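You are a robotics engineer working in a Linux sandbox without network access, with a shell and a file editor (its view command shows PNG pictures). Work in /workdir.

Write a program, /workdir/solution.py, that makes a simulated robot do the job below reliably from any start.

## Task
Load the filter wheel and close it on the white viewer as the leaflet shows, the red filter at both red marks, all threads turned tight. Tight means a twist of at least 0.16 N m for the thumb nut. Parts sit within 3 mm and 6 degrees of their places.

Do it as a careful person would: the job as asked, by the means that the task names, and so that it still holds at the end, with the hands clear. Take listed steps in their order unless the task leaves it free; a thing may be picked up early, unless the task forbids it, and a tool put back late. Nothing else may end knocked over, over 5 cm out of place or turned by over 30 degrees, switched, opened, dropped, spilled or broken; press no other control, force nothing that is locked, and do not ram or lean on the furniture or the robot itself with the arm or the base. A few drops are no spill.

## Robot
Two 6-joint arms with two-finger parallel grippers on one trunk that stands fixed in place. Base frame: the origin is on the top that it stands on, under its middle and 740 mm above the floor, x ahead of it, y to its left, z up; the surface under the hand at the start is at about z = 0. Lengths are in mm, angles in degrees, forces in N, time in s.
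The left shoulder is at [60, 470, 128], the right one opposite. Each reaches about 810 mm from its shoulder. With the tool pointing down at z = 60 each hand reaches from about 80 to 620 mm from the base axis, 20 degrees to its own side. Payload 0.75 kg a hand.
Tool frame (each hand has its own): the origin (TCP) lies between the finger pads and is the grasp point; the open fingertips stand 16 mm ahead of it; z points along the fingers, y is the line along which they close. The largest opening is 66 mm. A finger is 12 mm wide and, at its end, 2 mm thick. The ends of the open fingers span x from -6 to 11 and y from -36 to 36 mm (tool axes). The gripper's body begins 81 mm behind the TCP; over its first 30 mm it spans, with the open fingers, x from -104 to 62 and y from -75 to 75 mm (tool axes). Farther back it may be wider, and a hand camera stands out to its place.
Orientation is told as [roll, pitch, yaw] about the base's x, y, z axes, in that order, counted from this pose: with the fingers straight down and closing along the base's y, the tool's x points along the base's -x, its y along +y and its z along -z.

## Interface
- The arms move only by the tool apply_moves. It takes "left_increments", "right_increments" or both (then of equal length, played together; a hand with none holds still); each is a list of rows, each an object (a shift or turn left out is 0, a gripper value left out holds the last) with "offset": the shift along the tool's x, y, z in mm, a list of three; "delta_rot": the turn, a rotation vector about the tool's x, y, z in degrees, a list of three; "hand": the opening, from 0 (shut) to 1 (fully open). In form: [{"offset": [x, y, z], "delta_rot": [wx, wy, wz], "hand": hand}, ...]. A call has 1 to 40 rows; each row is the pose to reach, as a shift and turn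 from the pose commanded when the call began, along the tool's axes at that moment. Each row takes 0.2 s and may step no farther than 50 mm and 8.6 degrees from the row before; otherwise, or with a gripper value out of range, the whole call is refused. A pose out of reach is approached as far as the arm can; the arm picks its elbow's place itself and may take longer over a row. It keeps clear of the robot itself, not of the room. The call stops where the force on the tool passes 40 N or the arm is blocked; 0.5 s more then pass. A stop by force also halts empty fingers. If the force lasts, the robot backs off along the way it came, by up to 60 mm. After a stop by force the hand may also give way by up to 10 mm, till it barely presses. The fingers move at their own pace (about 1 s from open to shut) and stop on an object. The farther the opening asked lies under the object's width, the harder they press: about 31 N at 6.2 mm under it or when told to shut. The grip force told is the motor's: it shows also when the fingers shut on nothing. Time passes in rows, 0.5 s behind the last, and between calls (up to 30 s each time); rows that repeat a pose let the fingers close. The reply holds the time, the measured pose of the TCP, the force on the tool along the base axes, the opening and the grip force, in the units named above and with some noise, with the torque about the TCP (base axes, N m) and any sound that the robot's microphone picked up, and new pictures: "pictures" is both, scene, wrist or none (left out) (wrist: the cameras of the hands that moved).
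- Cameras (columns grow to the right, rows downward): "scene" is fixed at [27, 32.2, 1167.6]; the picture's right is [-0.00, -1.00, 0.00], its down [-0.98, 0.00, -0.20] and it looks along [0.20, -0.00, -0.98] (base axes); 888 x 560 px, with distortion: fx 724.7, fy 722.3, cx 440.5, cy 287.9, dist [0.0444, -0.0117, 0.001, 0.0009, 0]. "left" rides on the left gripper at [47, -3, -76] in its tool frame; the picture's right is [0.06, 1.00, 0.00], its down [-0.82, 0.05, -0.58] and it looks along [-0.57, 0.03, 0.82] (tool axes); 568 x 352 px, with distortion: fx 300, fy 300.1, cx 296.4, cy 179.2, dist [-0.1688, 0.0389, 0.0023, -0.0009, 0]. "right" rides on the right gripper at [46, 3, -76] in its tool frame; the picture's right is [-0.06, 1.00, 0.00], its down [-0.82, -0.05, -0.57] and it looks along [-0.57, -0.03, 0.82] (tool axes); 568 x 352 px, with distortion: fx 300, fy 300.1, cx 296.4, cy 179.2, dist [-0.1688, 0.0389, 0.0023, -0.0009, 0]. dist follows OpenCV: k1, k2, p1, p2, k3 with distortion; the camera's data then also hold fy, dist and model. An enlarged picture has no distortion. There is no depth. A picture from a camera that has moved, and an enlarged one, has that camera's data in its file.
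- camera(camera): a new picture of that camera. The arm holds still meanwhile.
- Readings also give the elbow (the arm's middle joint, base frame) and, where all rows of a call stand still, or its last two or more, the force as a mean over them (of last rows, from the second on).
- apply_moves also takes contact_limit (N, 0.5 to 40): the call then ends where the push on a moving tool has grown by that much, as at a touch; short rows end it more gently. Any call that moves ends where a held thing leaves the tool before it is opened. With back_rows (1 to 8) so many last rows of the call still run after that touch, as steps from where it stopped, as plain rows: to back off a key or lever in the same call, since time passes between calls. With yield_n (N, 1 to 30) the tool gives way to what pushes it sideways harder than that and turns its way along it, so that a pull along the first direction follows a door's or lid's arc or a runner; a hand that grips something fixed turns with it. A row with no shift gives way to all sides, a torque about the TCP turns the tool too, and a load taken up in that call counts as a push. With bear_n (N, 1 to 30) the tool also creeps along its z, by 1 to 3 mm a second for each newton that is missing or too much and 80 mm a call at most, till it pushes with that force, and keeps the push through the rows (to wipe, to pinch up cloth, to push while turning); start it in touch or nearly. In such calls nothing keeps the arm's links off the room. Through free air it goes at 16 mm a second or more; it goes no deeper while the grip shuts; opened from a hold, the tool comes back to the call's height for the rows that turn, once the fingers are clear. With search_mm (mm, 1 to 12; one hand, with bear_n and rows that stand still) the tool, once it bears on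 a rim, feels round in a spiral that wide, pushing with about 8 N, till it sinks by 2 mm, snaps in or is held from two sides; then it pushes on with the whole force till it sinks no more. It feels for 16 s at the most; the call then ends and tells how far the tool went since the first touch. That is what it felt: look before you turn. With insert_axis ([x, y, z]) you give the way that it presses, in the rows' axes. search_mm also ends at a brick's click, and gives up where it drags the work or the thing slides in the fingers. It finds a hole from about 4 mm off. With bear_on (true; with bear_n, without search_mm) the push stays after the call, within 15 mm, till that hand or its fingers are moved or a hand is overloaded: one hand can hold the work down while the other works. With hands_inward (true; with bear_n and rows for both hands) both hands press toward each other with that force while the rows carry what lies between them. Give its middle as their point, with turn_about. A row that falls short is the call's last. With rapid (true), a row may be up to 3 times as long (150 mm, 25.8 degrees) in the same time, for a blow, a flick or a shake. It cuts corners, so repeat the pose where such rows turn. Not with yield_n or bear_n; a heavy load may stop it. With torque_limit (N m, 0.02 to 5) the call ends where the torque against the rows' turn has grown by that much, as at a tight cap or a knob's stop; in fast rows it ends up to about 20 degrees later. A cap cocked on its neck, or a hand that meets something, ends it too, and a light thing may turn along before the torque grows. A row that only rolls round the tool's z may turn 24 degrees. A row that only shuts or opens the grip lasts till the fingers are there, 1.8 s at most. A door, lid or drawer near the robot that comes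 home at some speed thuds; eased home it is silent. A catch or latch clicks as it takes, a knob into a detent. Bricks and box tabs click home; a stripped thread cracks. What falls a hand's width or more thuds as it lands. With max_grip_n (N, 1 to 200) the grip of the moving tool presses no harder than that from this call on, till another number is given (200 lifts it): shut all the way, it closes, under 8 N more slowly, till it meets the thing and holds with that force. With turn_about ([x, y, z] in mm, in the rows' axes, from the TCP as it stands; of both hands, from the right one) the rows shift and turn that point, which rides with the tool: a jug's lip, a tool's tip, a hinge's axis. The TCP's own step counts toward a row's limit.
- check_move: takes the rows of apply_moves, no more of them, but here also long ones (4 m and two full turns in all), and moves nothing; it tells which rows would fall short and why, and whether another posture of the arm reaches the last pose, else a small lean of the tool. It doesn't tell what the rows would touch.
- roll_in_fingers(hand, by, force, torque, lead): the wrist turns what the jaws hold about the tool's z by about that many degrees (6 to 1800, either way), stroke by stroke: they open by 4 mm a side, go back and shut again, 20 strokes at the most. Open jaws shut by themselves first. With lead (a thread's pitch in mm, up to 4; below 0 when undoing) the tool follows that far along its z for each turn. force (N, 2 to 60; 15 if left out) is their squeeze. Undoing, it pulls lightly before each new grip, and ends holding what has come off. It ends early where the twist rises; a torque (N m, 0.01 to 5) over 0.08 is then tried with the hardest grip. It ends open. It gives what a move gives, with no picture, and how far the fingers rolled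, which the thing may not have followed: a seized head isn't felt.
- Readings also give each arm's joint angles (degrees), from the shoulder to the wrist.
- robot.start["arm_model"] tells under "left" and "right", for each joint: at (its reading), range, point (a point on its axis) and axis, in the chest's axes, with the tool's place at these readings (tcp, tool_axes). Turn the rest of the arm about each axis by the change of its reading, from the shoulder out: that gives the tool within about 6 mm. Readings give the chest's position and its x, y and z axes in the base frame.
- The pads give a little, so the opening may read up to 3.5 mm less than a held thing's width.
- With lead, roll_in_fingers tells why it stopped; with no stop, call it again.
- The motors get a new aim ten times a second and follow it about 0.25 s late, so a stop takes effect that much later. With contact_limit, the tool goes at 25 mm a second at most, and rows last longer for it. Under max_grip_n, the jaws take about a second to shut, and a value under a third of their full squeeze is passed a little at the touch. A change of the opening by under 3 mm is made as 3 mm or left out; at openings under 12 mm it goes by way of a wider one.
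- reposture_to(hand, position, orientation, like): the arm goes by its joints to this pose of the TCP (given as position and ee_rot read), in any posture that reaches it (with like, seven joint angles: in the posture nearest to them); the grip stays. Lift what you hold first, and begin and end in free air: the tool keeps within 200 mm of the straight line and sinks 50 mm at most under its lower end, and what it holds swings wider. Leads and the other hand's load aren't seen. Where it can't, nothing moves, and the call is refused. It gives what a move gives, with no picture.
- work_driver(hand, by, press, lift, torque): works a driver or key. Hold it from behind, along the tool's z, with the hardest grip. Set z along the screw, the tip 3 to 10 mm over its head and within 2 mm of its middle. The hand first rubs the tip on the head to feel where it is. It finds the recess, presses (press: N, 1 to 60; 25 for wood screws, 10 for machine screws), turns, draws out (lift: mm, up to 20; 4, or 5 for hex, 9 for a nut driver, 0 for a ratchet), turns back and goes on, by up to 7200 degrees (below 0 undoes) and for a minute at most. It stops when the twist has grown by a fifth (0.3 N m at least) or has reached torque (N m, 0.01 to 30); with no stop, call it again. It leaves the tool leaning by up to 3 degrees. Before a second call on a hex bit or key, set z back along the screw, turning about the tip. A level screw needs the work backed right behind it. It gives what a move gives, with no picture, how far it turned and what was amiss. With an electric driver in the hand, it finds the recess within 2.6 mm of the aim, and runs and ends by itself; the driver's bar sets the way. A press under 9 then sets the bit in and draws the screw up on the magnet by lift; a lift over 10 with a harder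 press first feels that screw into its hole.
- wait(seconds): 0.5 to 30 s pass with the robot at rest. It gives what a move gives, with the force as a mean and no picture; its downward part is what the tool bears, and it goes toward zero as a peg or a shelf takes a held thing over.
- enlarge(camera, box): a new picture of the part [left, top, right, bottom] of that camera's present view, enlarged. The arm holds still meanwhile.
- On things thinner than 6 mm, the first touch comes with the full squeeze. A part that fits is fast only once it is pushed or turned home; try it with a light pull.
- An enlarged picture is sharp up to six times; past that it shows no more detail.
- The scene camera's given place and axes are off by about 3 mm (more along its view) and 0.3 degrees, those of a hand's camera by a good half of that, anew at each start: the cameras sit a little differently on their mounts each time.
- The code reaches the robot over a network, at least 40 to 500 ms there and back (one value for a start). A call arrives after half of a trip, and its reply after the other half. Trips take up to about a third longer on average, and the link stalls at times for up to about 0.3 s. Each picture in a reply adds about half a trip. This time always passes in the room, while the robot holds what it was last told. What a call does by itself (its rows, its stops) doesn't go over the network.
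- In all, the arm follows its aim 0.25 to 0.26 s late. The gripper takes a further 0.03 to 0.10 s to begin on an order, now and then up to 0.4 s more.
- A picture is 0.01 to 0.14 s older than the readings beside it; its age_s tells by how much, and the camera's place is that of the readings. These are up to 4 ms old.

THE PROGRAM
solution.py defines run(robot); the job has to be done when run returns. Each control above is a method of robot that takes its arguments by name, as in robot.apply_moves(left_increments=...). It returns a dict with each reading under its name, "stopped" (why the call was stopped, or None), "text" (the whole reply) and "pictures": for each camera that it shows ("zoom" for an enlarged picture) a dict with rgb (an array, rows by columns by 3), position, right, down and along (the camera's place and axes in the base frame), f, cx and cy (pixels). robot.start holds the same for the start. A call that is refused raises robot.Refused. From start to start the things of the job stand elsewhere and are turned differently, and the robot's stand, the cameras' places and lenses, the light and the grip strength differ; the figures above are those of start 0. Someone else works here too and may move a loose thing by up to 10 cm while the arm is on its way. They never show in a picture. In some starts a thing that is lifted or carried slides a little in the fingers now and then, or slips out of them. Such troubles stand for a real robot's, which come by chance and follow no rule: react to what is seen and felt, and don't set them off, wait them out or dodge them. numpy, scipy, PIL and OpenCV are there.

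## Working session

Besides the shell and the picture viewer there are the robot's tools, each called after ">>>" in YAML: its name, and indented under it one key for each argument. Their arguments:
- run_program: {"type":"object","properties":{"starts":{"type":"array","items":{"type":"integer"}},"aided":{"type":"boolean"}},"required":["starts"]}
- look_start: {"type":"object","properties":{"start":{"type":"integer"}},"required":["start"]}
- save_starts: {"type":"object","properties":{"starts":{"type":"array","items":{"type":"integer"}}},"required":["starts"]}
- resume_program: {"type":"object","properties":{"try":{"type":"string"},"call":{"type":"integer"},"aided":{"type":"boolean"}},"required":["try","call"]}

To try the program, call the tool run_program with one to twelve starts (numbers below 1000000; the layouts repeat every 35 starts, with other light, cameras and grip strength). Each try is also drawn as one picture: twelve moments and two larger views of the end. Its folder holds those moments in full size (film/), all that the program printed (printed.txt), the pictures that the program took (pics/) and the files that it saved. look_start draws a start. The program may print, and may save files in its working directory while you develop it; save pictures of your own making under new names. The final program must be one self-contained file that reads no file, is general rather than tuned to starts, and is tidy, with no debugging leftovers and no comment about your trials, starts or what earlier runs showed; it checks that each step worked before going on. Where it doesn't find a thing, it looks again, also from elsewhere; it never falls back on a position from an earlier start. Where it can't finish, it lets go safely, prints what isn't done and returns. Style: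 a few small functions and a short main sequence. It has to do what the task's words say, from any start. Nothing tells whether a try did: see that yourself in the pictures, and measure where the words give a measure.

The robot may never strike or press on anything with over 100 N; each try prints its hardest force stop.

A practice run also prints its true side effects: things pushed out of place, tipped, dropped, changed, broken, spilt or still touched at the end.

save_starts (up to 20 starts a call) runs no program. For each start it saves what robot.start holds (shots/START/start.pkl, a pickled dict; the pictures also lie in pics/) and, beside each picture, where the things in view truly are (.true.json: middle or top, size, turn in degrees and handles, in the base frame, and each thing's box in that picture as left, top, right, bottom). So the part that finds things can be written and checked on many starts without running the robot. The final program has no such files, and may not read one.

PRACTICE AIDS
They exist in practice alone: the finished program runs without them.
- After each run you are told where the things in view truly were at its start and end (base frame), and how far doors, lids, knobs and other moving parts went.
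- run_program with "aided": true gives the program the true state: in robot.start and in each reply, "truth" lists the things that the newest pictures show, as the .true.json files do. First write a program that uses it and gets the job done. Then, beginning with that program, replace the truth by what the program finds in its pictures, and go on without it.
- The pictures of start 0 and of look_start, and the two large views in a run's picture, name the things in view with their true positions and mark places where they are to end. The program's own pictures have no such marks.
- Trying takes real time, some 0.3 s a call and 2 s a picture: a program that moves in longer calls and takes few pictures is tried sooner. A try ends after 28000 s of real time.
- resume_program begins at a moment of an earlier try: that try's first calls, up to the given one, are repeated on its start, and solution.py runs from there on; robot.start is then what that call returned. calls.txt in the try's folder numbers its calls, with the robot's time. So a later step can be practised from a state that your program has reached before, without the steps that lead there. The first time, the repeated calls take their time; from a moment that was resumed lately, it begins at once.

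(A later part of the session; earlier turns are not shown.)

```bash
cd /workdir && cat src/i_steps.py
```

```text
# ---------------------------------------------------------- handling the parts

def confirm(robot, arm, thing):
    """Check that a thing is where it is believed to be; if it is not, seek it in the same picture."""
    world, root, face = robot.world, thing.root(), robot.world.face(thing)
    root.loosen((1, 1, 0, 0, 0, .5))
    view, seen = robot.look(arm, face)
    if not seen[face]:
        missing = face if face.fell or seen[world.face(root)] else root
        missing.lose()
        if missing.losses > (3 if any(seen.values()) else 1):
            world.doubt(arm)
        world.search(view)
    return bool(seen[face])


def sight(robot, arm, thing, tool):
    """Look at a thing from a tool pose. False if it turns out to be elsewhere."""
    robot.make_way(arm)
    robot.travel(arm, tool)
    return confirm(robot, arm, thing)


def eased(robot, arm, thing, grip):
    """A grip, shifted away from the arm's foot if the robot would not let the hand so near to it."""
    outward = (thing.frame()[:2, 3] - arm.base[:2]) / radial(thing.frame()[:3, 3] - arm.base)
    for shift in (0, 1.5, 3, 4.5):
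        tool = pose(*(shift - 1) * outward) @ thing.frame() @ grip
        if robot.reaches(arm, hovering(tool), raised(tool, 22), tool):
            return inv(thing.frame()) @ pose(*shift * outward) @ thing.frame() @ grip
    return grip


def approach(robot, arm, thing, grip):
    """Bring the open fingers round a thing. False if that doesn't work out."""
    how = HANDLING[thing.name]
    arm.opening = how.width + (12 if thing.parent else 16)
    grip = eased(robot, arm, thing, grip)
    tool, above = thing.frame() @ grip, thing.shape.top - how.height + 14
    robot.travel(arm, hovering(tool), raised(tool, above))
    if confirm(robot, arm, thing) and robot.settle(arm, raised(thing.frame() @ grip, above), (2, 2, 5, 2, 2, 2)):
        robot.move({arm: [arm.nudge(raised(thing.frame() @ grip, 1), np.eye(4))]})
        if confirm(robot, arm, thing) and robot.settle(arm, thing.frame() @ grip, (1.5, 2, 1.5, 2, 2, 2)):
            return True
    robot.rise(arm)
    return False


def reach_for(robot, thing, best_way):
    """Bring a hand round a thing in the way that best_way(arms) tells. Tells that arm, or None if it failed."""
    way = best_way(robot.world.arms)
    if sight(robot, way.arm, thing, overlook(thing.frame() @ way.grip)):
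        way = best_way([way.arm])
        if way.cost < 4 * TOO_COSTLY and approach(robot, way.arm, thing, way.grip):
            return way.arm
    return None


def clasp(robot, arm, thing, force=200):
    robot.grip(arm, 0, force)
    if abs(arm.width - HANDLING[thing.name].width + 1.5) > 4:
        raise Trouble(f"the fingers closed to {arm.width:.0f} mm, which is not the {thing.name}'s width")


def let_go(robot, arm, thing):
    """Stop pressing, and open the fingers."""
    how = HANDLING[thing.name]
    robot.move({arm: [arm.q]})
    robot.grip(arm, how.width + how.leeway)


def check_hold(robot, arm, thing, parent=None):
    """Look how a thing sits in the fingers. True if its parent, too, is where it is believed to be."""
    thing.loosen((.3, .3, .2, .7, .7, .5))
    if parent and parent.shape is WHEEL:
        parent.loosen((0, 0, 0, 0, 0, 1))
    seen = robot.look(arm, thing)[1]
    if arm.width < HANDLING[thing.name].width - 6 or parent and not seen[thing]:
        raise Trouble(f"the {thing.name} slipped in the fingers")
    return not parent or seen[robot.world.face(parent)] is not False


def pick_up(robot, arm, thing):
    clasp(robot, arm, thing)
    held = inv(arm.frame()) @ thing.frame()
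    held[1, 3] -= (held @ [0, 0, HANDLING[thing.name].height, 1])[1]
    thing.put(arm, held, (1.5, 1.5, .8, 2, 2, 2))
    robot.rise(arm, 20)
    check_hold(robot, arm, thing)
    robot.rise(arm, max(CARRY - thing.frame()[2, 3], 10))


def fetch(robot, thing, parent, place):
    """Pick a thing up so that it can go to its place, setting it down on the way if one grip won't do."""
    world, how = robot.world, HANDLING[thing.name]

    def best_way(arms):
        return plan(world, thing, thing.frame(), frame_of(parent) @ place, how.most_tilt if parent else STEEPEST, arms)

    for _ in range(6):
        robot.find(thing, parent)
        if thing.frame()[2, 2] < .5:
            # A filter on its rim is alike on both sides, so the side that is easier to reach counts as its top.
            sides = thing.frame() @ pose(z=[0, thing.shape.top], rx=[0, 180])
            thing.put(None, min(sides, key=lambda side: plan(world, thing, side, side).cost), ASKEW)
        way = best_way(world.arms)
        if parent and way.cost > TOO_COSTLY:
            spot = waystation(world, thing, parent.frame() @ place)
            if plan(world, thing, spot, parent.frame() @ place, how.most_tilt).cost < way.cost - 3:
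                fetch(robot, thing, None, spot)
                put_aside(robot, thing, spot)
                continue
        if parent and thing.shape is WHEEL:
            # The wheel will hide the viewer from the hand, so the hand looks at the viewer first.
            if not all(sight(robot, way.arm, parent, over(parent.frame() @ place @ way.grip))
                       for over in (overlook, lambda tool: raised(tool, how.entry + how.lead + 15))):
                continue
        arm = reach_for(robot, thing, best_way)
        if arm:
            return pick_up(robot, arm, thing)
    raise Trouble(f"the {thing.name} could not be picked up")


def misfit(thing, seat):
    """How far a thing is beside its seat, and how high the highest point of its underside is over it."""
    T = inv(seat) @ thing.frame()
    return radial(T[:3, 3]), T[2, 3] + thing.shape.radius * radial(T[2])


def carry(robot, thing, parent, place):
    """Carry a held thing to just over its place. Tells that place, turned to suit the arm."""
    world, arm, how = robot.world, thing.parent, HANDLING[thing.name]
    for _ in range(4):
        robot.find(parent)
        cost, turn = best_turn(world, thing, frame_of(parent) @ place)
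        if cost > 4 * TOO_COSTLY:
            break
        tool = frame_of(parent) @ place @ turn @ inv(thing.local())
        if parent and thing.shape is not WHEEL and not sight(robot, arm, parent, overlook(tool)):
            continue
        tool = frame_of(parent) @ place @ turn @ inv(thing.local())
        clear = how.entry + how.lead if parent else 0
        robot.travel(arm, raised(tool, max(headroom(tool), clear + 20)), raised(tool, clear + 8))
        return place @ turn
    raise Trouble(f"the {thing.name} cannot be brought to its place")


def line_up(robot, thing, parent, place):
    """Poise a held thing so that the shoulder alone takes it into its guide. Tells the joint readings there.

    One joint that moves by itself keeps its course, however friction makes it stick and slip.
    """
    arm, how, shoulder = thing.parent, HANDLING[thing.name], np.arange(6) == SHOULDER
    for attempt in range(16):
        if (attempt % 4 == 0 or attempt == 1) and not check_hold(robot, arm, thing, parent):
            return None
        entry = parent.frame() @ place @ pose(z=how.entry)
        q = arm.nearest(entry, thing.local(), np.arange(6) != ELBOW)
        poised = np.where(shoulder, q, arm.q)
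        best, miss, now = twist(inv(entry) @ arm.frame(q=np.array([q, poised, arm.q])) @ thing.local())
        if not 3 < now[2] - how.lead < 16 or radial(best[3:]) > 1.5:
            robot.move({arm: [arm.aim(entry @ pose(z=how.lead + 8) @ inv(thing.local()))]})
        elif radial(miss) > .45 + .04 * attempt or abs(miss[5]) > 1.5:
            robot.move({arm: [np.where(shoulder, arm.q, q)]})
        else:
            break
    return poised


def circling(arm, thing, seat, radius):
    """Joint readings that lead a held thing once round the seat's axis and onto it, without shoulder or elbow."""
    free, now = ~np.isin(np.arange(6), (SHOULDER, ELBOW)), inv(seat) @ thing.frame()
    offsets = [*circle(radius, 0, 0, spacing=radius * .75)[:, :2], (0, 0)] if radius else [(0, 0)]
    return [arm.nearest(seat @ pose(*(offset - now[:2, 3])) @ now, thing.local(), free) for offset in offsets]


def lower(robot, thing, parent, place, poised):
    """Lower a held thing into its seat, with little force; where it catches, circle it. True if it is seen to be in."""
    arm, how, radii = thing.parent, HANDLING[thing.name], [4, 3, 2, 0]
    down = np.eye(6)[SHOULDER]
    down /= arm.frame(q=poised)[2, 3] - arm.frame(q=poised + down)[2, 3]
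    path = [poised + 9 * down]
    for _ in range(8):
        robot.move({arm: path}, pressing=True)
        robot.world.belief.fade(arm.drift, 1, DRIFT)
        check_hold(robot, arm, thing, parent)
        seat = parent.frame() @ place
        beside, over = misfit(thing, seat)
        if over < how.home or beside > 3.5 or not radii:
            break
        height = (inv(seat) @ thing.frame())[2, 3]
        if height < how.entry - 3:
            path = [arm.aim(seat @ pose(z=max(height - 15, -8)) @ inv(thing.local()))]
        else:
            path = [q + 7 * down for q in circling(arm, thing, seat, radii.pop())]
    return over < how.home and beside < how.play


def set_in(robot, thing, parent, place):
    """Carry a held thing to a place on its parent and lower it there. Tells that place as it was turned."""
    for _ in range(4):
        place = carry(robot, thing, parent, place)
        poised = line_up(robot, thing, parent, place)
        if poised is not None and lower(robot, thing, parent, place, poised):
            return place
        robot.rise(thing.parent)
    raise Trouble(f"the {thing.name} does not go into its place")


def release(robot, thing, parent, place):
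    """Let a thing go at its place, draw back and look at it. True if it is seen."""
    arm = thing.parent
    let_go(robot, arm, thing)
    thing.put(parent, place, (1, 1, 1, 50 / thing.shape.radius, 50 / thing.shape.radius, 2))
    robot.rise(arm, then=[overlook(arm.frame())])
    if parent and parent.shape is WHEEL:
        parent.loosen((0, 0, 0, 0, 0, 3))
    return confirm(robot, arm, thing)


def seated(thing, parent, place):
    """True if a thing was last seen to sit in its place on its parent; it is then taken to stay there."""
    if thing.parent is not parent:
        return False
    beside, over = misfit(thing, parent.frame() @ place)
    if beside > 2 or over > 3:
        return False
    thing.put(parent, place @ pose(rz=heading(inv(place) @ thing.local())), (.3, .3, .3, .3, .3, .5))
    thing.fell = False
    return True


def put_in(robot, thing, parent, place):
    """Set a thing in its place, unless it is there. True if it is then seen to sit there."""
    if seated(thing, parent, place):
        return True
    fetch(robot, thing, parent, place)
    return release(robot, thing, parent, set_in(robot, thing, parent, place)) and seated(thing, parent, place)


def put_aside(robot, thing, place):
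    """Put a held thing down on the table."""
    arm = thing.parent
    place = carry(robot, thing, None, place)
    for _ in range(4):
        robot.move({arm: [arm.aim(place @ pose(z=-3) @ inv(thing.local()))]}, pressing=True)
        if thing.frame()[2, 3] < 2:
            break
    if release(robot, thing, None, pose(*thing.frame()[:2, 3], rz=heading(thing.frame()))):
        thing.put(None, pose(*thing.frame()[:2, 3], rz=heading(thing.frame())), (2, 2, .3, .1, .1, 2))


def recover(robot, thing, seat):
    """Free the hands after trouble: set the thing down if it is still held, or else give up its place as unknown."""
    how = HANDLING[thing.name]
    if thing.held() and thing.parent.width > how.width - 6:
        with suppress(Trouble):
            robot.rise(thing.parent)
            put_aside(robot, thing, waystation(robot.world, thing, seat))
    for arm in robot.world.arms:
        if arm.opening == 0:
            robot.grip(arm, min(max(arm.width, how.width) + how.leeway, 66))
            if thing.held():
                thing.lose()
        if arm.frame()[2, 3] < CARRY:
            robot.rise(arm)


def by_the_hub(robot, disc, most_tilt, action):
    """Take the wheel, or the cover on it, by its hub, do action(arm), let go and look at it."""
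    try:
        arm = reach_for(robot, disc, lambda arms: plan(robot.world, disc, disc.frame(), disc.frame(), most_tilt, arms))
        if arm:
            clasp(robot, arm, disc)
            action(arm)
            let_go(robot, arm, disc)
            robot.rise(arm, then=[overlook(arm.frame())])
            disc.loosen((0, 0, 0, 0, 0, 2))
            confirm(robot, arm, disc)
    except Trouble:
        recover(robot, disc, disc.frame())


def draw_near(robot, wheel, viewer):
    """Slide the viewer a little toward the nearer arm, if it is too far off for an upright hand."""
    def away():
        return min((viewer.frame()[:2, 3] - arm.base[:2] for arm in robot.world.arms), key=norm)

    def slide(arm):
        tool, shift = arm.frame(), away() / norm(away()) * max(FARTHEST - 12 - norm(away()), -42)
        robot.move({arm: [arm.aim(pose(*shift) @ tool)]}, pace=.15)
        viewer.put(None, pose(*(arm.frame() - tool)[:2, 3]) @ viewer.frame(), (3, 3, .3, .1, .1, 3))

    for _ in range(5):
        robot.find(wheel)
        if norm(away()) < FARTHEST:
            return
        by_the_hub(robot, wheel, 30, slide)
    raise Trouble("the viewer is out of reach")


def turn_to_mark(robot, disc, viewer, period, tolerance):
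    """Turn the wheel, or the cover on it, until it is square with the viewer's red mark."""
    def error():
        return wrap(heading(inv(viewer.frame()) @ disc.frame()), period)

    def turn(arm):
        for _ in range(3):
            disc.loosen((0, 0, 0, 0, 0, 2))
            robot.look(arm, disc)
            if abs(error()) < .4:
                return
            before = arm.q[5]
            robot.roll(arm, error())
            disc.place = disc.place @ pose(rz=before - arm.q[5])

    for attempt in range(6):
        robot.find(disc)
        if abs(error()) < tolerance + .2 * attempt:
            return
        by_the_hub(robot, disc, 0, turn)
    raise Trouble(f"the {disc.name} could not be turned to the red mark")


# ------------------------------------------------------------------- the nut

STROKE = 150         # the wrist rolls between this angle and its opposite
LEAD = 1.25
NUT_START, NUT_HOME = 85.3, 77.5
TIGHT = .16 + .05 + .055     # N m: the twist asked, the wrist's own friction and a margin


def regrip(robot, arm, nut):
    """Take a new hold on the nut with the wrist turned back."""
    let_go(robot, arm, nut)
    robot.roll(arm, -STROKE - arm.q[5])
    nut.loosen((0, 0, .5, 0, 0, 0))
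    if not robot.look(arm)[1][nut]:
        raise Trouble("the nut is not on the post")
    upright = nut.parent.frame() @ pose(z=nut.local()[2, 3])
    grip = grip_pose(HANDLING["nut"], heading(inv(upright) @ arm.frame() @ DOWN), 0)
    if not robot.settle(arm, upright @ grip, (1, 1.5, 2, 1.5, 1.5, 5)):
        raise Trouble("the fingers do not get round the nut")
    clasp(robot, arm, nut, 16)


def run_down(robot, arm, nut):
    """Turn the nut stroke by stroke, with a light grip, until it bears on the cover."""
    for _ in range(14):
        before = arm.q[5]
        stopped = robot.roll(arm, STROKE - before, 12, torque_limit=.1, max_grip_n=16)["stopped"]
        if arm.width < HANDLING["nut"].width - 6:
            raise Trouble("the nut slipped out of the fingers")
        nut.place = nut.place @ pose(z=(before - arm.q[5]) * LEAD / 360)
        if stopped and nut.local()[2, 3] < NUT_HOME + 1.5 or nut.local()[2, 3] < NUT_HOME - 2:
            return
        regrip(robot, arm, nut)
    raise Trouble("the nut does not run down the thread")


def tighten(robot, arm, nut):
    """Turn the nut on in small steps, with the full grip, until it resists with a safe margin over the twist asked."""
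    twists = [0, 0, 0]
    for attempt in range(5):
        if attempt or arm.q[5] > STROKE - 40:
            regrip(robot, arm, nut)
        width = arm.width
        for _ in range(14):
            twists.append(robot.roll(arm, 2.5, max_grip_n=200)[arm.side + "_torque"][2])
            if np.mean(sorted(twists)[-3:]) > TIGHT:
                return
            if arm.width < width - 1.2:
                break
    if max(twists) < TIGHT / 2:
        # It spins freely beside the thread, so it counts as a loose part again.
        nut.put(None, nut.frame(), ASKEW)
    raise Trouble("the nut does not get tight")


def screw_on(robot, nut, viewer, place):
    """Set the nut on the post, unless it is there, and turn it tight. True if it is then seen to be down."""
    if nut.parent is viewer and radial(nut.local()[:3, 3]) < 5:
        arm = reach_for(robot, nut, lambda arms: plan(robot.world, nut, nut.frame(), nut.frame(), 0, arms))
        if not arm:
            return False
        clasp(robot, arm, nut, 16)
    else:
        fetch(robot, nut, viewer, place)
        arm = nut.parent
        set_in(robot, nut, viewer, place)
        nut.put(viewer, place, (.3, .3, .5, .5, .5, .01))
    run_down(robot, arm, nut)
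    tighten(robot, arm, nut)
    let_go(robot, arm, nut)
    robot.rise(arm, then=[overlook(arm.frame())])
    nut.loosen((0, 0, 1, 0, 0, 0))
    return robot.look(arm)[1][nut] and nut.local()[2, 3] < NUT_HOME + 1.5


# ------------------------------------------------------------------- the job

POCKETS = dict(blue=120, yellow=60, red=0, purple=300, green=240, orange=180)


def install(robot, thing, parent, place):
    """Bring a thing to its place, and start over if something goes wrong."""
    thing.seat, fit_in = (parent, place), screw_on if thing.shape is NUT else put_in
    for _ in range(7):
        robot.find(thing, parent)
        try:
            if fit_in(robot, thing, parent, place):
                return
        except Trouble:
            recover(robot, thing, parent.frame() @ place)
    raise Trouble(f"the {thing.name} could not be put in its place")


def steps(robot):
    """The leaflet's steps: what each brings about, and the call that does it."""
    things = robot.world.things
    viewer, wheel = things["viewer"], things["wheel"]
    yield "the wheel on the viewer", install, wheel, viewer, pose(z=42)
    yield "the viewer within reach", draw_near, wheel, viewer
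    for colour, angle in POCKETS.items():
        yield f"the {colour} filter in its pocket", install, things[colour], wheel, pose(z=3, rz=angle) @ pose(52)
    yield "the red filter at the viewer's red mark", turn_to_mark, wheel, viewer, 360, 1
    yield "the cover on the wheel", install, things["cover"], wheel, pose(z=18)
    yield "the covered wheel at the red mark", turn_to_mark, things["cover"], viewer, 60, 1.3
    yield "the thumb nut tight", install, things["nut"], viewer, pose(z=NUT_START)


def run(robot):
    robot = Robot(robot)
    to_do = list(steps(robot))
    try:
        robot.survey(*robot.world.things.values())
        while to_do:
            _, step, *parts = to_do[0]
            step(robot, *parts)
            to_do.pop(0)
    except Trouble as trouble:
        print(f"Stopped, as {trouble}. Not done:", ", ".join(result for result, *_ in to_do))
    with suppress(Trouble):
        robot.make_way()
```

```bash
cd /workdir && cat src/f_world.py src/e_view.py
```

```text
TABLE = np.mgrid[-60:660:2.5, -660:660:2.5, 0:1].reshape(3, -1).T
NEARBY = np.mgrid[-170:171:2.5, -170:171:2.5, 0:1].reshape(3, -1).T
SCENE_ERRORS = (6, 6, 8, .3, .3, .3)


def perches(shape, below):
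    """Spots on top of a broad thing, and spots with their tilts where a part of this shape leans on its edge."""
    half, radius, top = below.shape.blocks[0]
    spots = apply(below.frame(), NEARBY + [0, 0, top])
    outward = rotate(below.frame(), NEARBY - NEARBY.clip(-half, half))
    gap = radial(outward) - radius
    tilt = np.arctan2(spots[:, 2], gap + shape.radius)
    axis = np.cross([0, 0, 1], outward) * (np.degrees(tilt) / (radial(outward) + 1e-9))[:, None]
    leaning = np.c_[spots[:, :2], shape.radius * np.sin(tilt), axis[:, :2]]
    return spots[gap <= 0], leaning[(gap > 0) & (gap < shape.radius)]


class World:
    """The arms, the things and how pictures tell where they are."""

    def __init__(self, start):
        self.belief = belief = Belief()
        self.arms = [Arm(belief, start, side) for side in ("left", "right")]
        self.scene = belief.block(SCENE_ERRORS)
        shapes = dict(leaflet=LEAFLET, viewer=VIEWER, wheel=WHEEL, cover=COVER, **FILTERS, nut=NUT)
        self.things = {name: Thing(belief, name, shape) for name, shape in shapes.items()}

    def known(self, but=None):
        return [thing for thing in self.things.values() if not thing.root().lost and thing is not but]

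    def lost(self):
        return [thing for thing in self.things.values() if thing.lost]

    def hand_view(self, arm, picture):
        return View(picture, arm.camera, arm)

    def scene_view(self, picture):
        axes = np.eye(4)
        axes[:3, :3] = Rotation.from_matrix(np.transpose([picture[k] for k in ("right", "down", "along")])).as_matrix()
        return View(picture, lambda x: pose(*picture["position"]) @ motion(x[..., self.scene]) @ axes)

    def match(self, view, thing, roughly=None):
        """Fit a thing where it is believed to be; roughly bounds how far from there it is sought."""
        T, _, C = self.belief.predict(lambda x: inv(view.camera(x)) @ thing.frame(x))
        eye = inv(view.camera(self.belief.x))
        others = [(eye @ t.frame(), t.shape) for t in self.known(but=thing)]
        return fit(view, thing, others, T, C, C if roughly is None else inv(inv(C) + np.diag(1 / np.square(roughly))))

    def rematch(self, view, thing, result):
        """A fit that allows for a shift of the thing, if it is clearly better than the one at hand."""
        before = after = self.belief.P
        bar = result.merit() + .15
        for size in (.6, 1):
            self.belief.P = before.copy()
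            thing.jolt(size)
            shifted = self.match(view, thing)
            if shifted and shifted.share > .68 and shifted.merit() > bar and (shifted.whole > .25 or thing.held()):
                result, bar, after = shifted, shifted.merit(), self.belief.P
        self.belief.P = after
        return result

    def accept(self, view, thing, result):
        self.belief.update(lambda x: inv(view.camera(x)) @ thing.frame(x), result.pose, result.weight)

    def track(self, view, thing, aimed=False):
        """True if the thing is about where it is believed to be, False if not, None if the picture doesn't tell.

        A glimpse of a thing whose place is vague is easily mistaken, so it counts only if the camera was aimed at it.
        """
        result = self.match(view, thing)
        if result is None or result.blur > 5 and result.whole < .3 and result.share > .55 and not aimed:
            return None
        if (result.share < .8 or result.surprise > 15) and self.face(thing) is thing:
            result = self.rematch(view, thing, result)
        if result.share < np.interp(result.blur, (2, 6), (.42, .65)) or result.surprise > 40:
            return False
        self.accept(view, thing, result)
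        return True

    def review(self, view, within=2000, aim=None):
        """Track the known things within a distance from the camera: the one aimed at first, then the big and near."""
        eye = view.camera(self.belief.x)[:3, 3]
        away = {thing: norm(thing.frame()[:3, 3] - eye) for thing in self.known()}
        order = sorted(away, key=lambda t: (t is not aim, self.face(t) is not t, away[t] / min(t.shape.radius, 80)))
        return {thing: self.track(view, thing, thing is aim) if away[thing] < within else None for thing in order}

    def doubt(self, arm):
        """Forget what was learnt of an arm's errors, as a mistaken edge may have spoilt it."""
        for block, sigma in (arm.offsets, OFFSETS), (arm.flex, FLEX), (arm.drift, DRIFT), (self.scene, SCENE_ERRORS):
            self.belief.fade(block, 0, sigma)
        for thing in self.known():
            if not thing.parent:
                thing.loosen((5, 5, 0, 0, 0, 1))

    def search(self, view):
        for thing in self.lost():
            self.seek(view, thing)

    def face(self, thing):
        """The topmost disc that lies on a thing, or else the thing itself."""
        discs = [disc for disc in (self.things["wheel"], self.things["cover"]) if disc.parent is thing]
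        return self.face(discs[0]) if discs else thing

    def marks(self, thing):
        """The shape by which a thing is sought: the rim of the disc that covers it, or else its own."""
        disc = self.face(thing)
        if disc is thing:
            return thing.shape
        key = disc.shape.key + np.eye(8)[2] * (inv(thing.frame()) @ disc.frame())[2, 3]
        return replace(thing.shape, key=key, faint=disc.shape.faint, pivot=0, period=80)

    def candidates(self, view, thing, shape, spots):
        """The likeliest poses of a thing at any of these spots."""
        eye = inv(view.camera(self.belief.x))
        X = apply(eye @ pose(z=shape.key[:, 2].mean()), spots[:, :3])
        spots = spots[view.at(view.free, view.project(X)) & (X[:, 2] > 50)]
        spots = spots[(room(self, spots[:, :3]) > 0) | (spots[:, 2] > 0)]
        turns = heading(thing.place) + np.resize([0, 3, -3, 6, -6, 9, -9], len(spots))
        poses = pose(*spots.T) @ pose(rz=turns) @ pose(-shape.pivot)
        scores = view.score(shape, shape.key[::len(shape.key) // 70 + 1], eye @ poses)
        places = []
        while len(places) < 4 and scores.max(initial=0) > .15:
            turned = pose(shape.pivot, rz=np.arange(-shape.period, shape.period + 1, 3) / 2) @ pose(-shape.pivot)
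            turned = poses[scores.argmax()] @ turned
            places.append(turned[view.score(shape, shape.more[::3], eye @ turned).argmax()])
            scores[radial(spots - spots[scores.argmax()]) < 15] = -1
        return places

    def upended(self, view, shape):
        """Spots with their tilts where a filter may stand on its rim, as its colour shows there."""
        spots = TABLE[room(self, TABLE) > 0] + [0, 0, shape.radius]
        u = view.project(apply(inv(view.camera(self.belief.x)), spots))
        spots = spots[np.argsort(-view.at(cv2.blur(view.tint(shape.hue) * view.free, (9, 9)), u))[:2000]]
        return np.array([[*spot, *axis] for spot in spots for axis in circle(90, 0, 0, spacing=23)[:, :2]])

    def guesses(self, view, thing, marks):
        """Where a lost thing may be: on the table or, if it fell, in its seat, on or against others, or upended."""
        def among(spots, sigma, below=None):
            return [(below, inv(frame_of(below)) @ T, sigma) for T in self.candidates(view, thing, marks, spots)]

        guesses = among(TABLE, ANYWHERE)
        for below in self.known() if thing.fell else ():
            if below is thing.seat[0]:
                guesses.append((*thing.seat, ASKEW))
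            if below.shape.period:
                on_top, leaning = perches(thing.shape, below)
                guesses += among(on_top, FALLEN, below) + among(leaning, FALLEN)
        if thing.fell and thing.shape.hue is not None:
            guesses += among(self.upended(view, thing.shape), FALLEN)
        return guesses

    def seek(self, view, thing):
        """Look for a lost thing in a picture."""
        last, marks, results = thing.place, self.marks(thing), []
        size, least = 2 + thing.shape.radius / 25, .45 if marks is thing.shape else .3
        for guess in self.guesses(view, thing, marks):
            thing.put(*guess)
            result = self.match(view, thing, (size, size, 99, 99, 99, 4))
            if result and result.share > .68 and result.whole > least and result.score > .3 and result.surprise < 25:
                turn = view.red_dot(result.pose) if thing.shape is WHEEL else 0
                if turn is not None and view.suits(thing.shape, result.pose):
                    results.append((result.whole * result.score, len(results), guess, turn, result))
        if not results:
            thing.parent, thing.place, thing.lost = None, last, True
            return
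        *_, (parent, place, sigma), turn, result = max(results)
        thing.put(parent, place, sigma)
        self.accept(view, thing, result)
        if turn:
            thing.put(parent, thing.local() @ pose(rz=turn), sigma)
            self.track(view, thing)


# -------------------------------------------------------------------- seeing

class View:
    """A picture freed of distortion; camera(state) gives the pose it was taken from."""

    def __init__(self, picture, camera, arm=None):
        self.camera, self.maps = camera, {}
        rgb, margin = picture["rgb"].astype(np.float32), 40
        self.focal = np.array([picture["f"], picture.get("fy", picture["f"])], float)
        self.centre = np.array([picture["cx"], picture["cy"]]) + margin
        self.size = np.array(rgb.shape[1::-1]) + 2 * margin
        lens, ideal = (np.c_[np.eye(3, 2) * self.focal, [*middle, 1]] for middle in (self.centre - margin, self.centre))
        distortion = np.array(picture.get("dist", [0.] * 5))
        grid = cv2.initUndistortRectifyMap(lens, distortion, None, ideal, tuple(self.size), cv2.CV_32FC1)
        self.rgb = cv2.remap(rgb, *grid, cv2.INTER_CUBIC, borderMode=cv2.BORDER_REPLICATE).clip(0, 255)
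        free = cv2.remap(np.ones(rgb.shape[:2], np.uint8), *grid, cv2.INTER_NEAREST)
        free[[0, -1]] = free[:, [0, -1]] = 0
        for side in (-1, 1) if arm else ():
            corners = finger(arm.width, (0, 71)) * [1, side, 1]
            corners = self.project(apply(inv(camera(arm.belief.x)) @ arm.frame(), corners))
            cv2.fillConvexPoly(free, cv2.convexHull(corners.astype(np.int32)), 0)
        self.free = cv2.erode(free, np.ones((7, 7))) > 0
        self.rgb = cv2.GaussianBlur(self.rgb, (0, 0), .6)
        lit = self.rgb[self.free & (self.rgb.min(2) > 60) & (np.ptp(self.rgb, axis=2) < 50)]
        grey = np.median(lit, 0) if len(lit) else np.full(3, 150, np.float32)
        self.hsv, self.brightness = cv2.cvtColor(self.rgb * (150 / grey), cv2.COLOR_RGB2HSV), self.rgb.mean(2)

    def project(self, X):
        return X[..., :2] / np.maximum(X[..., 2:], 1) * self.focal + self.centre

    def at(self, image, u):
        u = np.clip(u + .5, 0, self.size - 1).astype(int)
        return image[u[..., 1], u[..., 0]]

    def tint(self, hue):
        """The strength of a colour at each pixel; without a hue, the brightness."""
        if hue is None:
            return self.brightness
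        if hue not in self.maps:
            near = np.exp(-(wrap(self.hsv[..., 0] - hue) / (30 if hue > 90 else 14)) ** 4)
            self.maps[hue] = self.hsv[..., 1] * self.hsv[..., 2] * near
        return self.maps[hue]

    def slopes(self, shape):
        """The direction in which brightness, or the shape's colour, grows at each pixel."""
        key = shape.hue, shape.faint
        if key not in self.maps:
            level = cv2.GaussianBlur(np.log(self.tint(shape.hue) + 25), (0, 0), 1.1)
            slope = np.stack(np.gradient(level)[::-1], -1)
            self.maps[key] = slope * (self.free / (radial(slope) + shape.faint / 2))[..., None]
        return self.maps[key]

    def suits(self, shape, T):
        """Whether a part is not seen edge-on and, if colourless, is as dark or as light as it should be."""
        if T[:3, 2] @ T[:3, 3] > -.2 * norm(T[:3, 3]):
            return False
        rim = shape.key[self.outline(T, shape.key)[2], :3] * [.9, .9, 1]
        _, saturation, value = self.at(self.hsv, self.project(apply(T, rim))).T
        return shape.hue is not None or np.median(saturation * value) < 22 and (np.median(value) < 75) == shape.dark

    def red_dot(self, T):
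        """By how much the wheel is truly turned from the pose T; None if its dot doesn't show."""
        u = self.project(apply(T, np.c_[SIX * 75.5, [9] * 6]))
        red = self.at(self.tint(HUES["red"]) * self.free, u)
        return 60 * red.argmax() if red.max() > max(15, 3 * np.sort(red)[-2]) else None

    def outline(self, T, edges):
        """Pixels of edge samples, their outward normals, and whether their side shows."""
        X, along = apply(T, edges[:, :3]), rotate(T, edges[:, 3:6])
        along = along[..., :2] * X[..., 2:] - X[..., :2] * along[..., 2:]
        normal = along[..., ::-1] * [-1, 1] / (radial(along)[..., None] + 1e-9)
        outward = rotate(T, np.cross(edges[:, 3:6], [0, 0, 1]))
        return self.project(X), normal, (outward * X).sum(-1) * edges[:, 7] <= 0

    def facing(self, T, edges):
        """The edge samples whose side shows, thinned out to some pixels apart."""
        u, _, shows = self.outline(T, edges)
        marks = np.r_[0, radial(np.diff(u, axis=0)).clip(0, 3).cumsum()] // 3
        return edges[shows & (np.diff(marks, prepend=-1) > 0)]

    def visible(self, T, edges, solids):
        """The edge samples that are in the picture and behind none of the (pose, shape) solids."""
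        edges = self.facing(T, edges)
        edges = edges[self.at(self.free, self.project(apply(T, edges[:, :3])))]
        for place, shape in solids:
            X, eye = apply(inv(place) @ T, edges[:, :3]), inv(place)[:3, 3]
            rise = np.linspace(.4, shape.top - .4, min(shape.top, 50)) - X[:, 2:]
            rays = X[:, None] + (rise / (eye[2] - X[:, 2:]))[..., None] * (eye - X)[:, None]
            edges = edges[~((rise > .7) & shape.solid(rays)).any(1)]
        return edges

    def score(self, shape, edges, poses):
        """How well the picture's slopes follow the edges at each of the poses."""
        scores = []
        for some in np.array_split(poses, len(poses) // 1000 + 1):
            u, normal, shows = self.outline(some, edges)
            agree = (self.at(self.slopes(shape), u) * normal).sum(-1)
            agree = np.where(edges[:, 6], agree * edges[:, 6], abs(agree)).clip(0)
            scores.append((agree * agree * agree * shows).sum(-1) / (shows.sum(-1) + 1))
        return np.concatenate(scores)

    def trace(self, shape, edges, T, reach):
        """Points of the picture's edges within reach (pixels) of the samples, their normals, and which exist."""
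        u, normal, _ = self.outline(T, edges)
        steps = np.arange(-reach - 2, reach + 2.1, .5)
        lines = [u[:, None] + steps[:, None] * normal[:, None] + normal[:, None, ::-1] * [k, -k] for k in (-1, 0, 1)]
        rgb, level = (np.mean([cv2.remap(image, line, None, cv2.INTER_LINEAR) for line in np.float32(lines)], 0)
                      for image in (self.rgb, self.tint(shape.hue)))
        change, rise = (2 * gaussian_filter1d(profile, 1, axis=1, order=1) for profile in (rgb, level))
        slope = np.where(edges[:, 6:7], rise * edges[:, 6:7], np.sqrt((change ** 2).mean(2)))
        peaks = (slope >= np.roll(slope, 1, 1)) & (slope > np.roll(slope, -1, 1)) & (abs(steps) <= reach)
        peaks &= (slope > shape.faint * (rgb.mean(2) + 25) / 2) & (level > 6)
        i, j = np.arange(len(u)), (peaks * slope * np.exp(-(steps / reach) ** 2)).argmax(1)
        a, b, c = slope[i, j - 1], slope[i, j], slope[i, j + 1]
        shift = steps[j] + .25 * (a - c) / np.minimum(a - 2 * b + c, -1e-6)
        return u + shift[:, None] * normal, normal, peaks[i, j]


@dataclass
class Fit:
    pose: np.ndarray
    weight: np.ndarray   # information matrix
    share: float         # of the visible edge samples, those that the picture bears out
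    whole: float         # the same of all that face the camera
    score: float
    surprise: float      # squared distance from the expected pose, in standard deviations
    blur: float          # how uncertain the edges' places were beforehand, in pixels

    def merit(self):
        return self.share - self.surprise / 150


def home_in(view, shape, edges, guess, spread):
    """The best scoring pose around a guess, from ever tighter clouds of random poses."""
    random = np.random.default_rng(0)
    root = np.linalg.cholesky(spread)
    best = np.zeros((1, 6))
    for scale, count in ((1.4, 1500), (.4, 500), (.15, 300)):
        cloud = np.vstack([best, np.resize(best, (count, 6)) + scale * random.normal(size=(count, 6))])
        scores = view.score(shape, edges, guess @ motion(cloud @ root.T)) - .003 * (cloud ** 2).sum(1)
        best = cloud[np.argsort(-scores)[:12]]
    return guess @ motion(root @ best[0])


def fit(view, thing, others, expected, covariance, spread):
    """Fit a thing's edges to the picture, near its expected pose in the camera's frame."""
    shape, prior = thing.shape, inv(covariance + FIT_NOISE)
    edges = view.visible(expected, thing.edges, others + [(expected, shape)])
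    if len(edges) < 20:
        return None
    T = home_in(view, shape, edges[::len(edges) // 100 + 1], expected, spread + FIT_NOISE)
    for reach in (5, 3, 2, 1.5):
        if reach > 2:
            edges = view.visible(T, thing.edges, others + [(T, shape)])
        if len(edges) < 20:
            return None
        points, normal, found = view.trace(shape, edges, T, reach)
        for _ in range(3):
            near = T @ motion(np.eye(7, 6, -1) * .01)
            misses = ((view.project(apply(near, edges[:, :3])) - points) * normal).sum(-1)
            miss, J = misses[0], (misses[1:] - misses[0]) * 100
            trust = found / (1 + (miss * 3 / reach) ** 2) ** 2
            weight = (J * trust) @ J.T
            T = T @ motion(-inv(weight + prior) @ (J @ (trust * miss) + prior @ twist(inv(expected) @ T)))
    off, good = twist(inv(expected) @ T), found & (abs(miss) < 1 + .15 * view.focal[0] / T[2, 3])
    return Fit(T, weight, good.mean(), good.sum() / len(view.facing(T, thing.edges)),
               view.score(shape, edges, T[None])[0], off @ prior @ off, np.sqrt((covariance @ J * J).sum(0).mean()))
```

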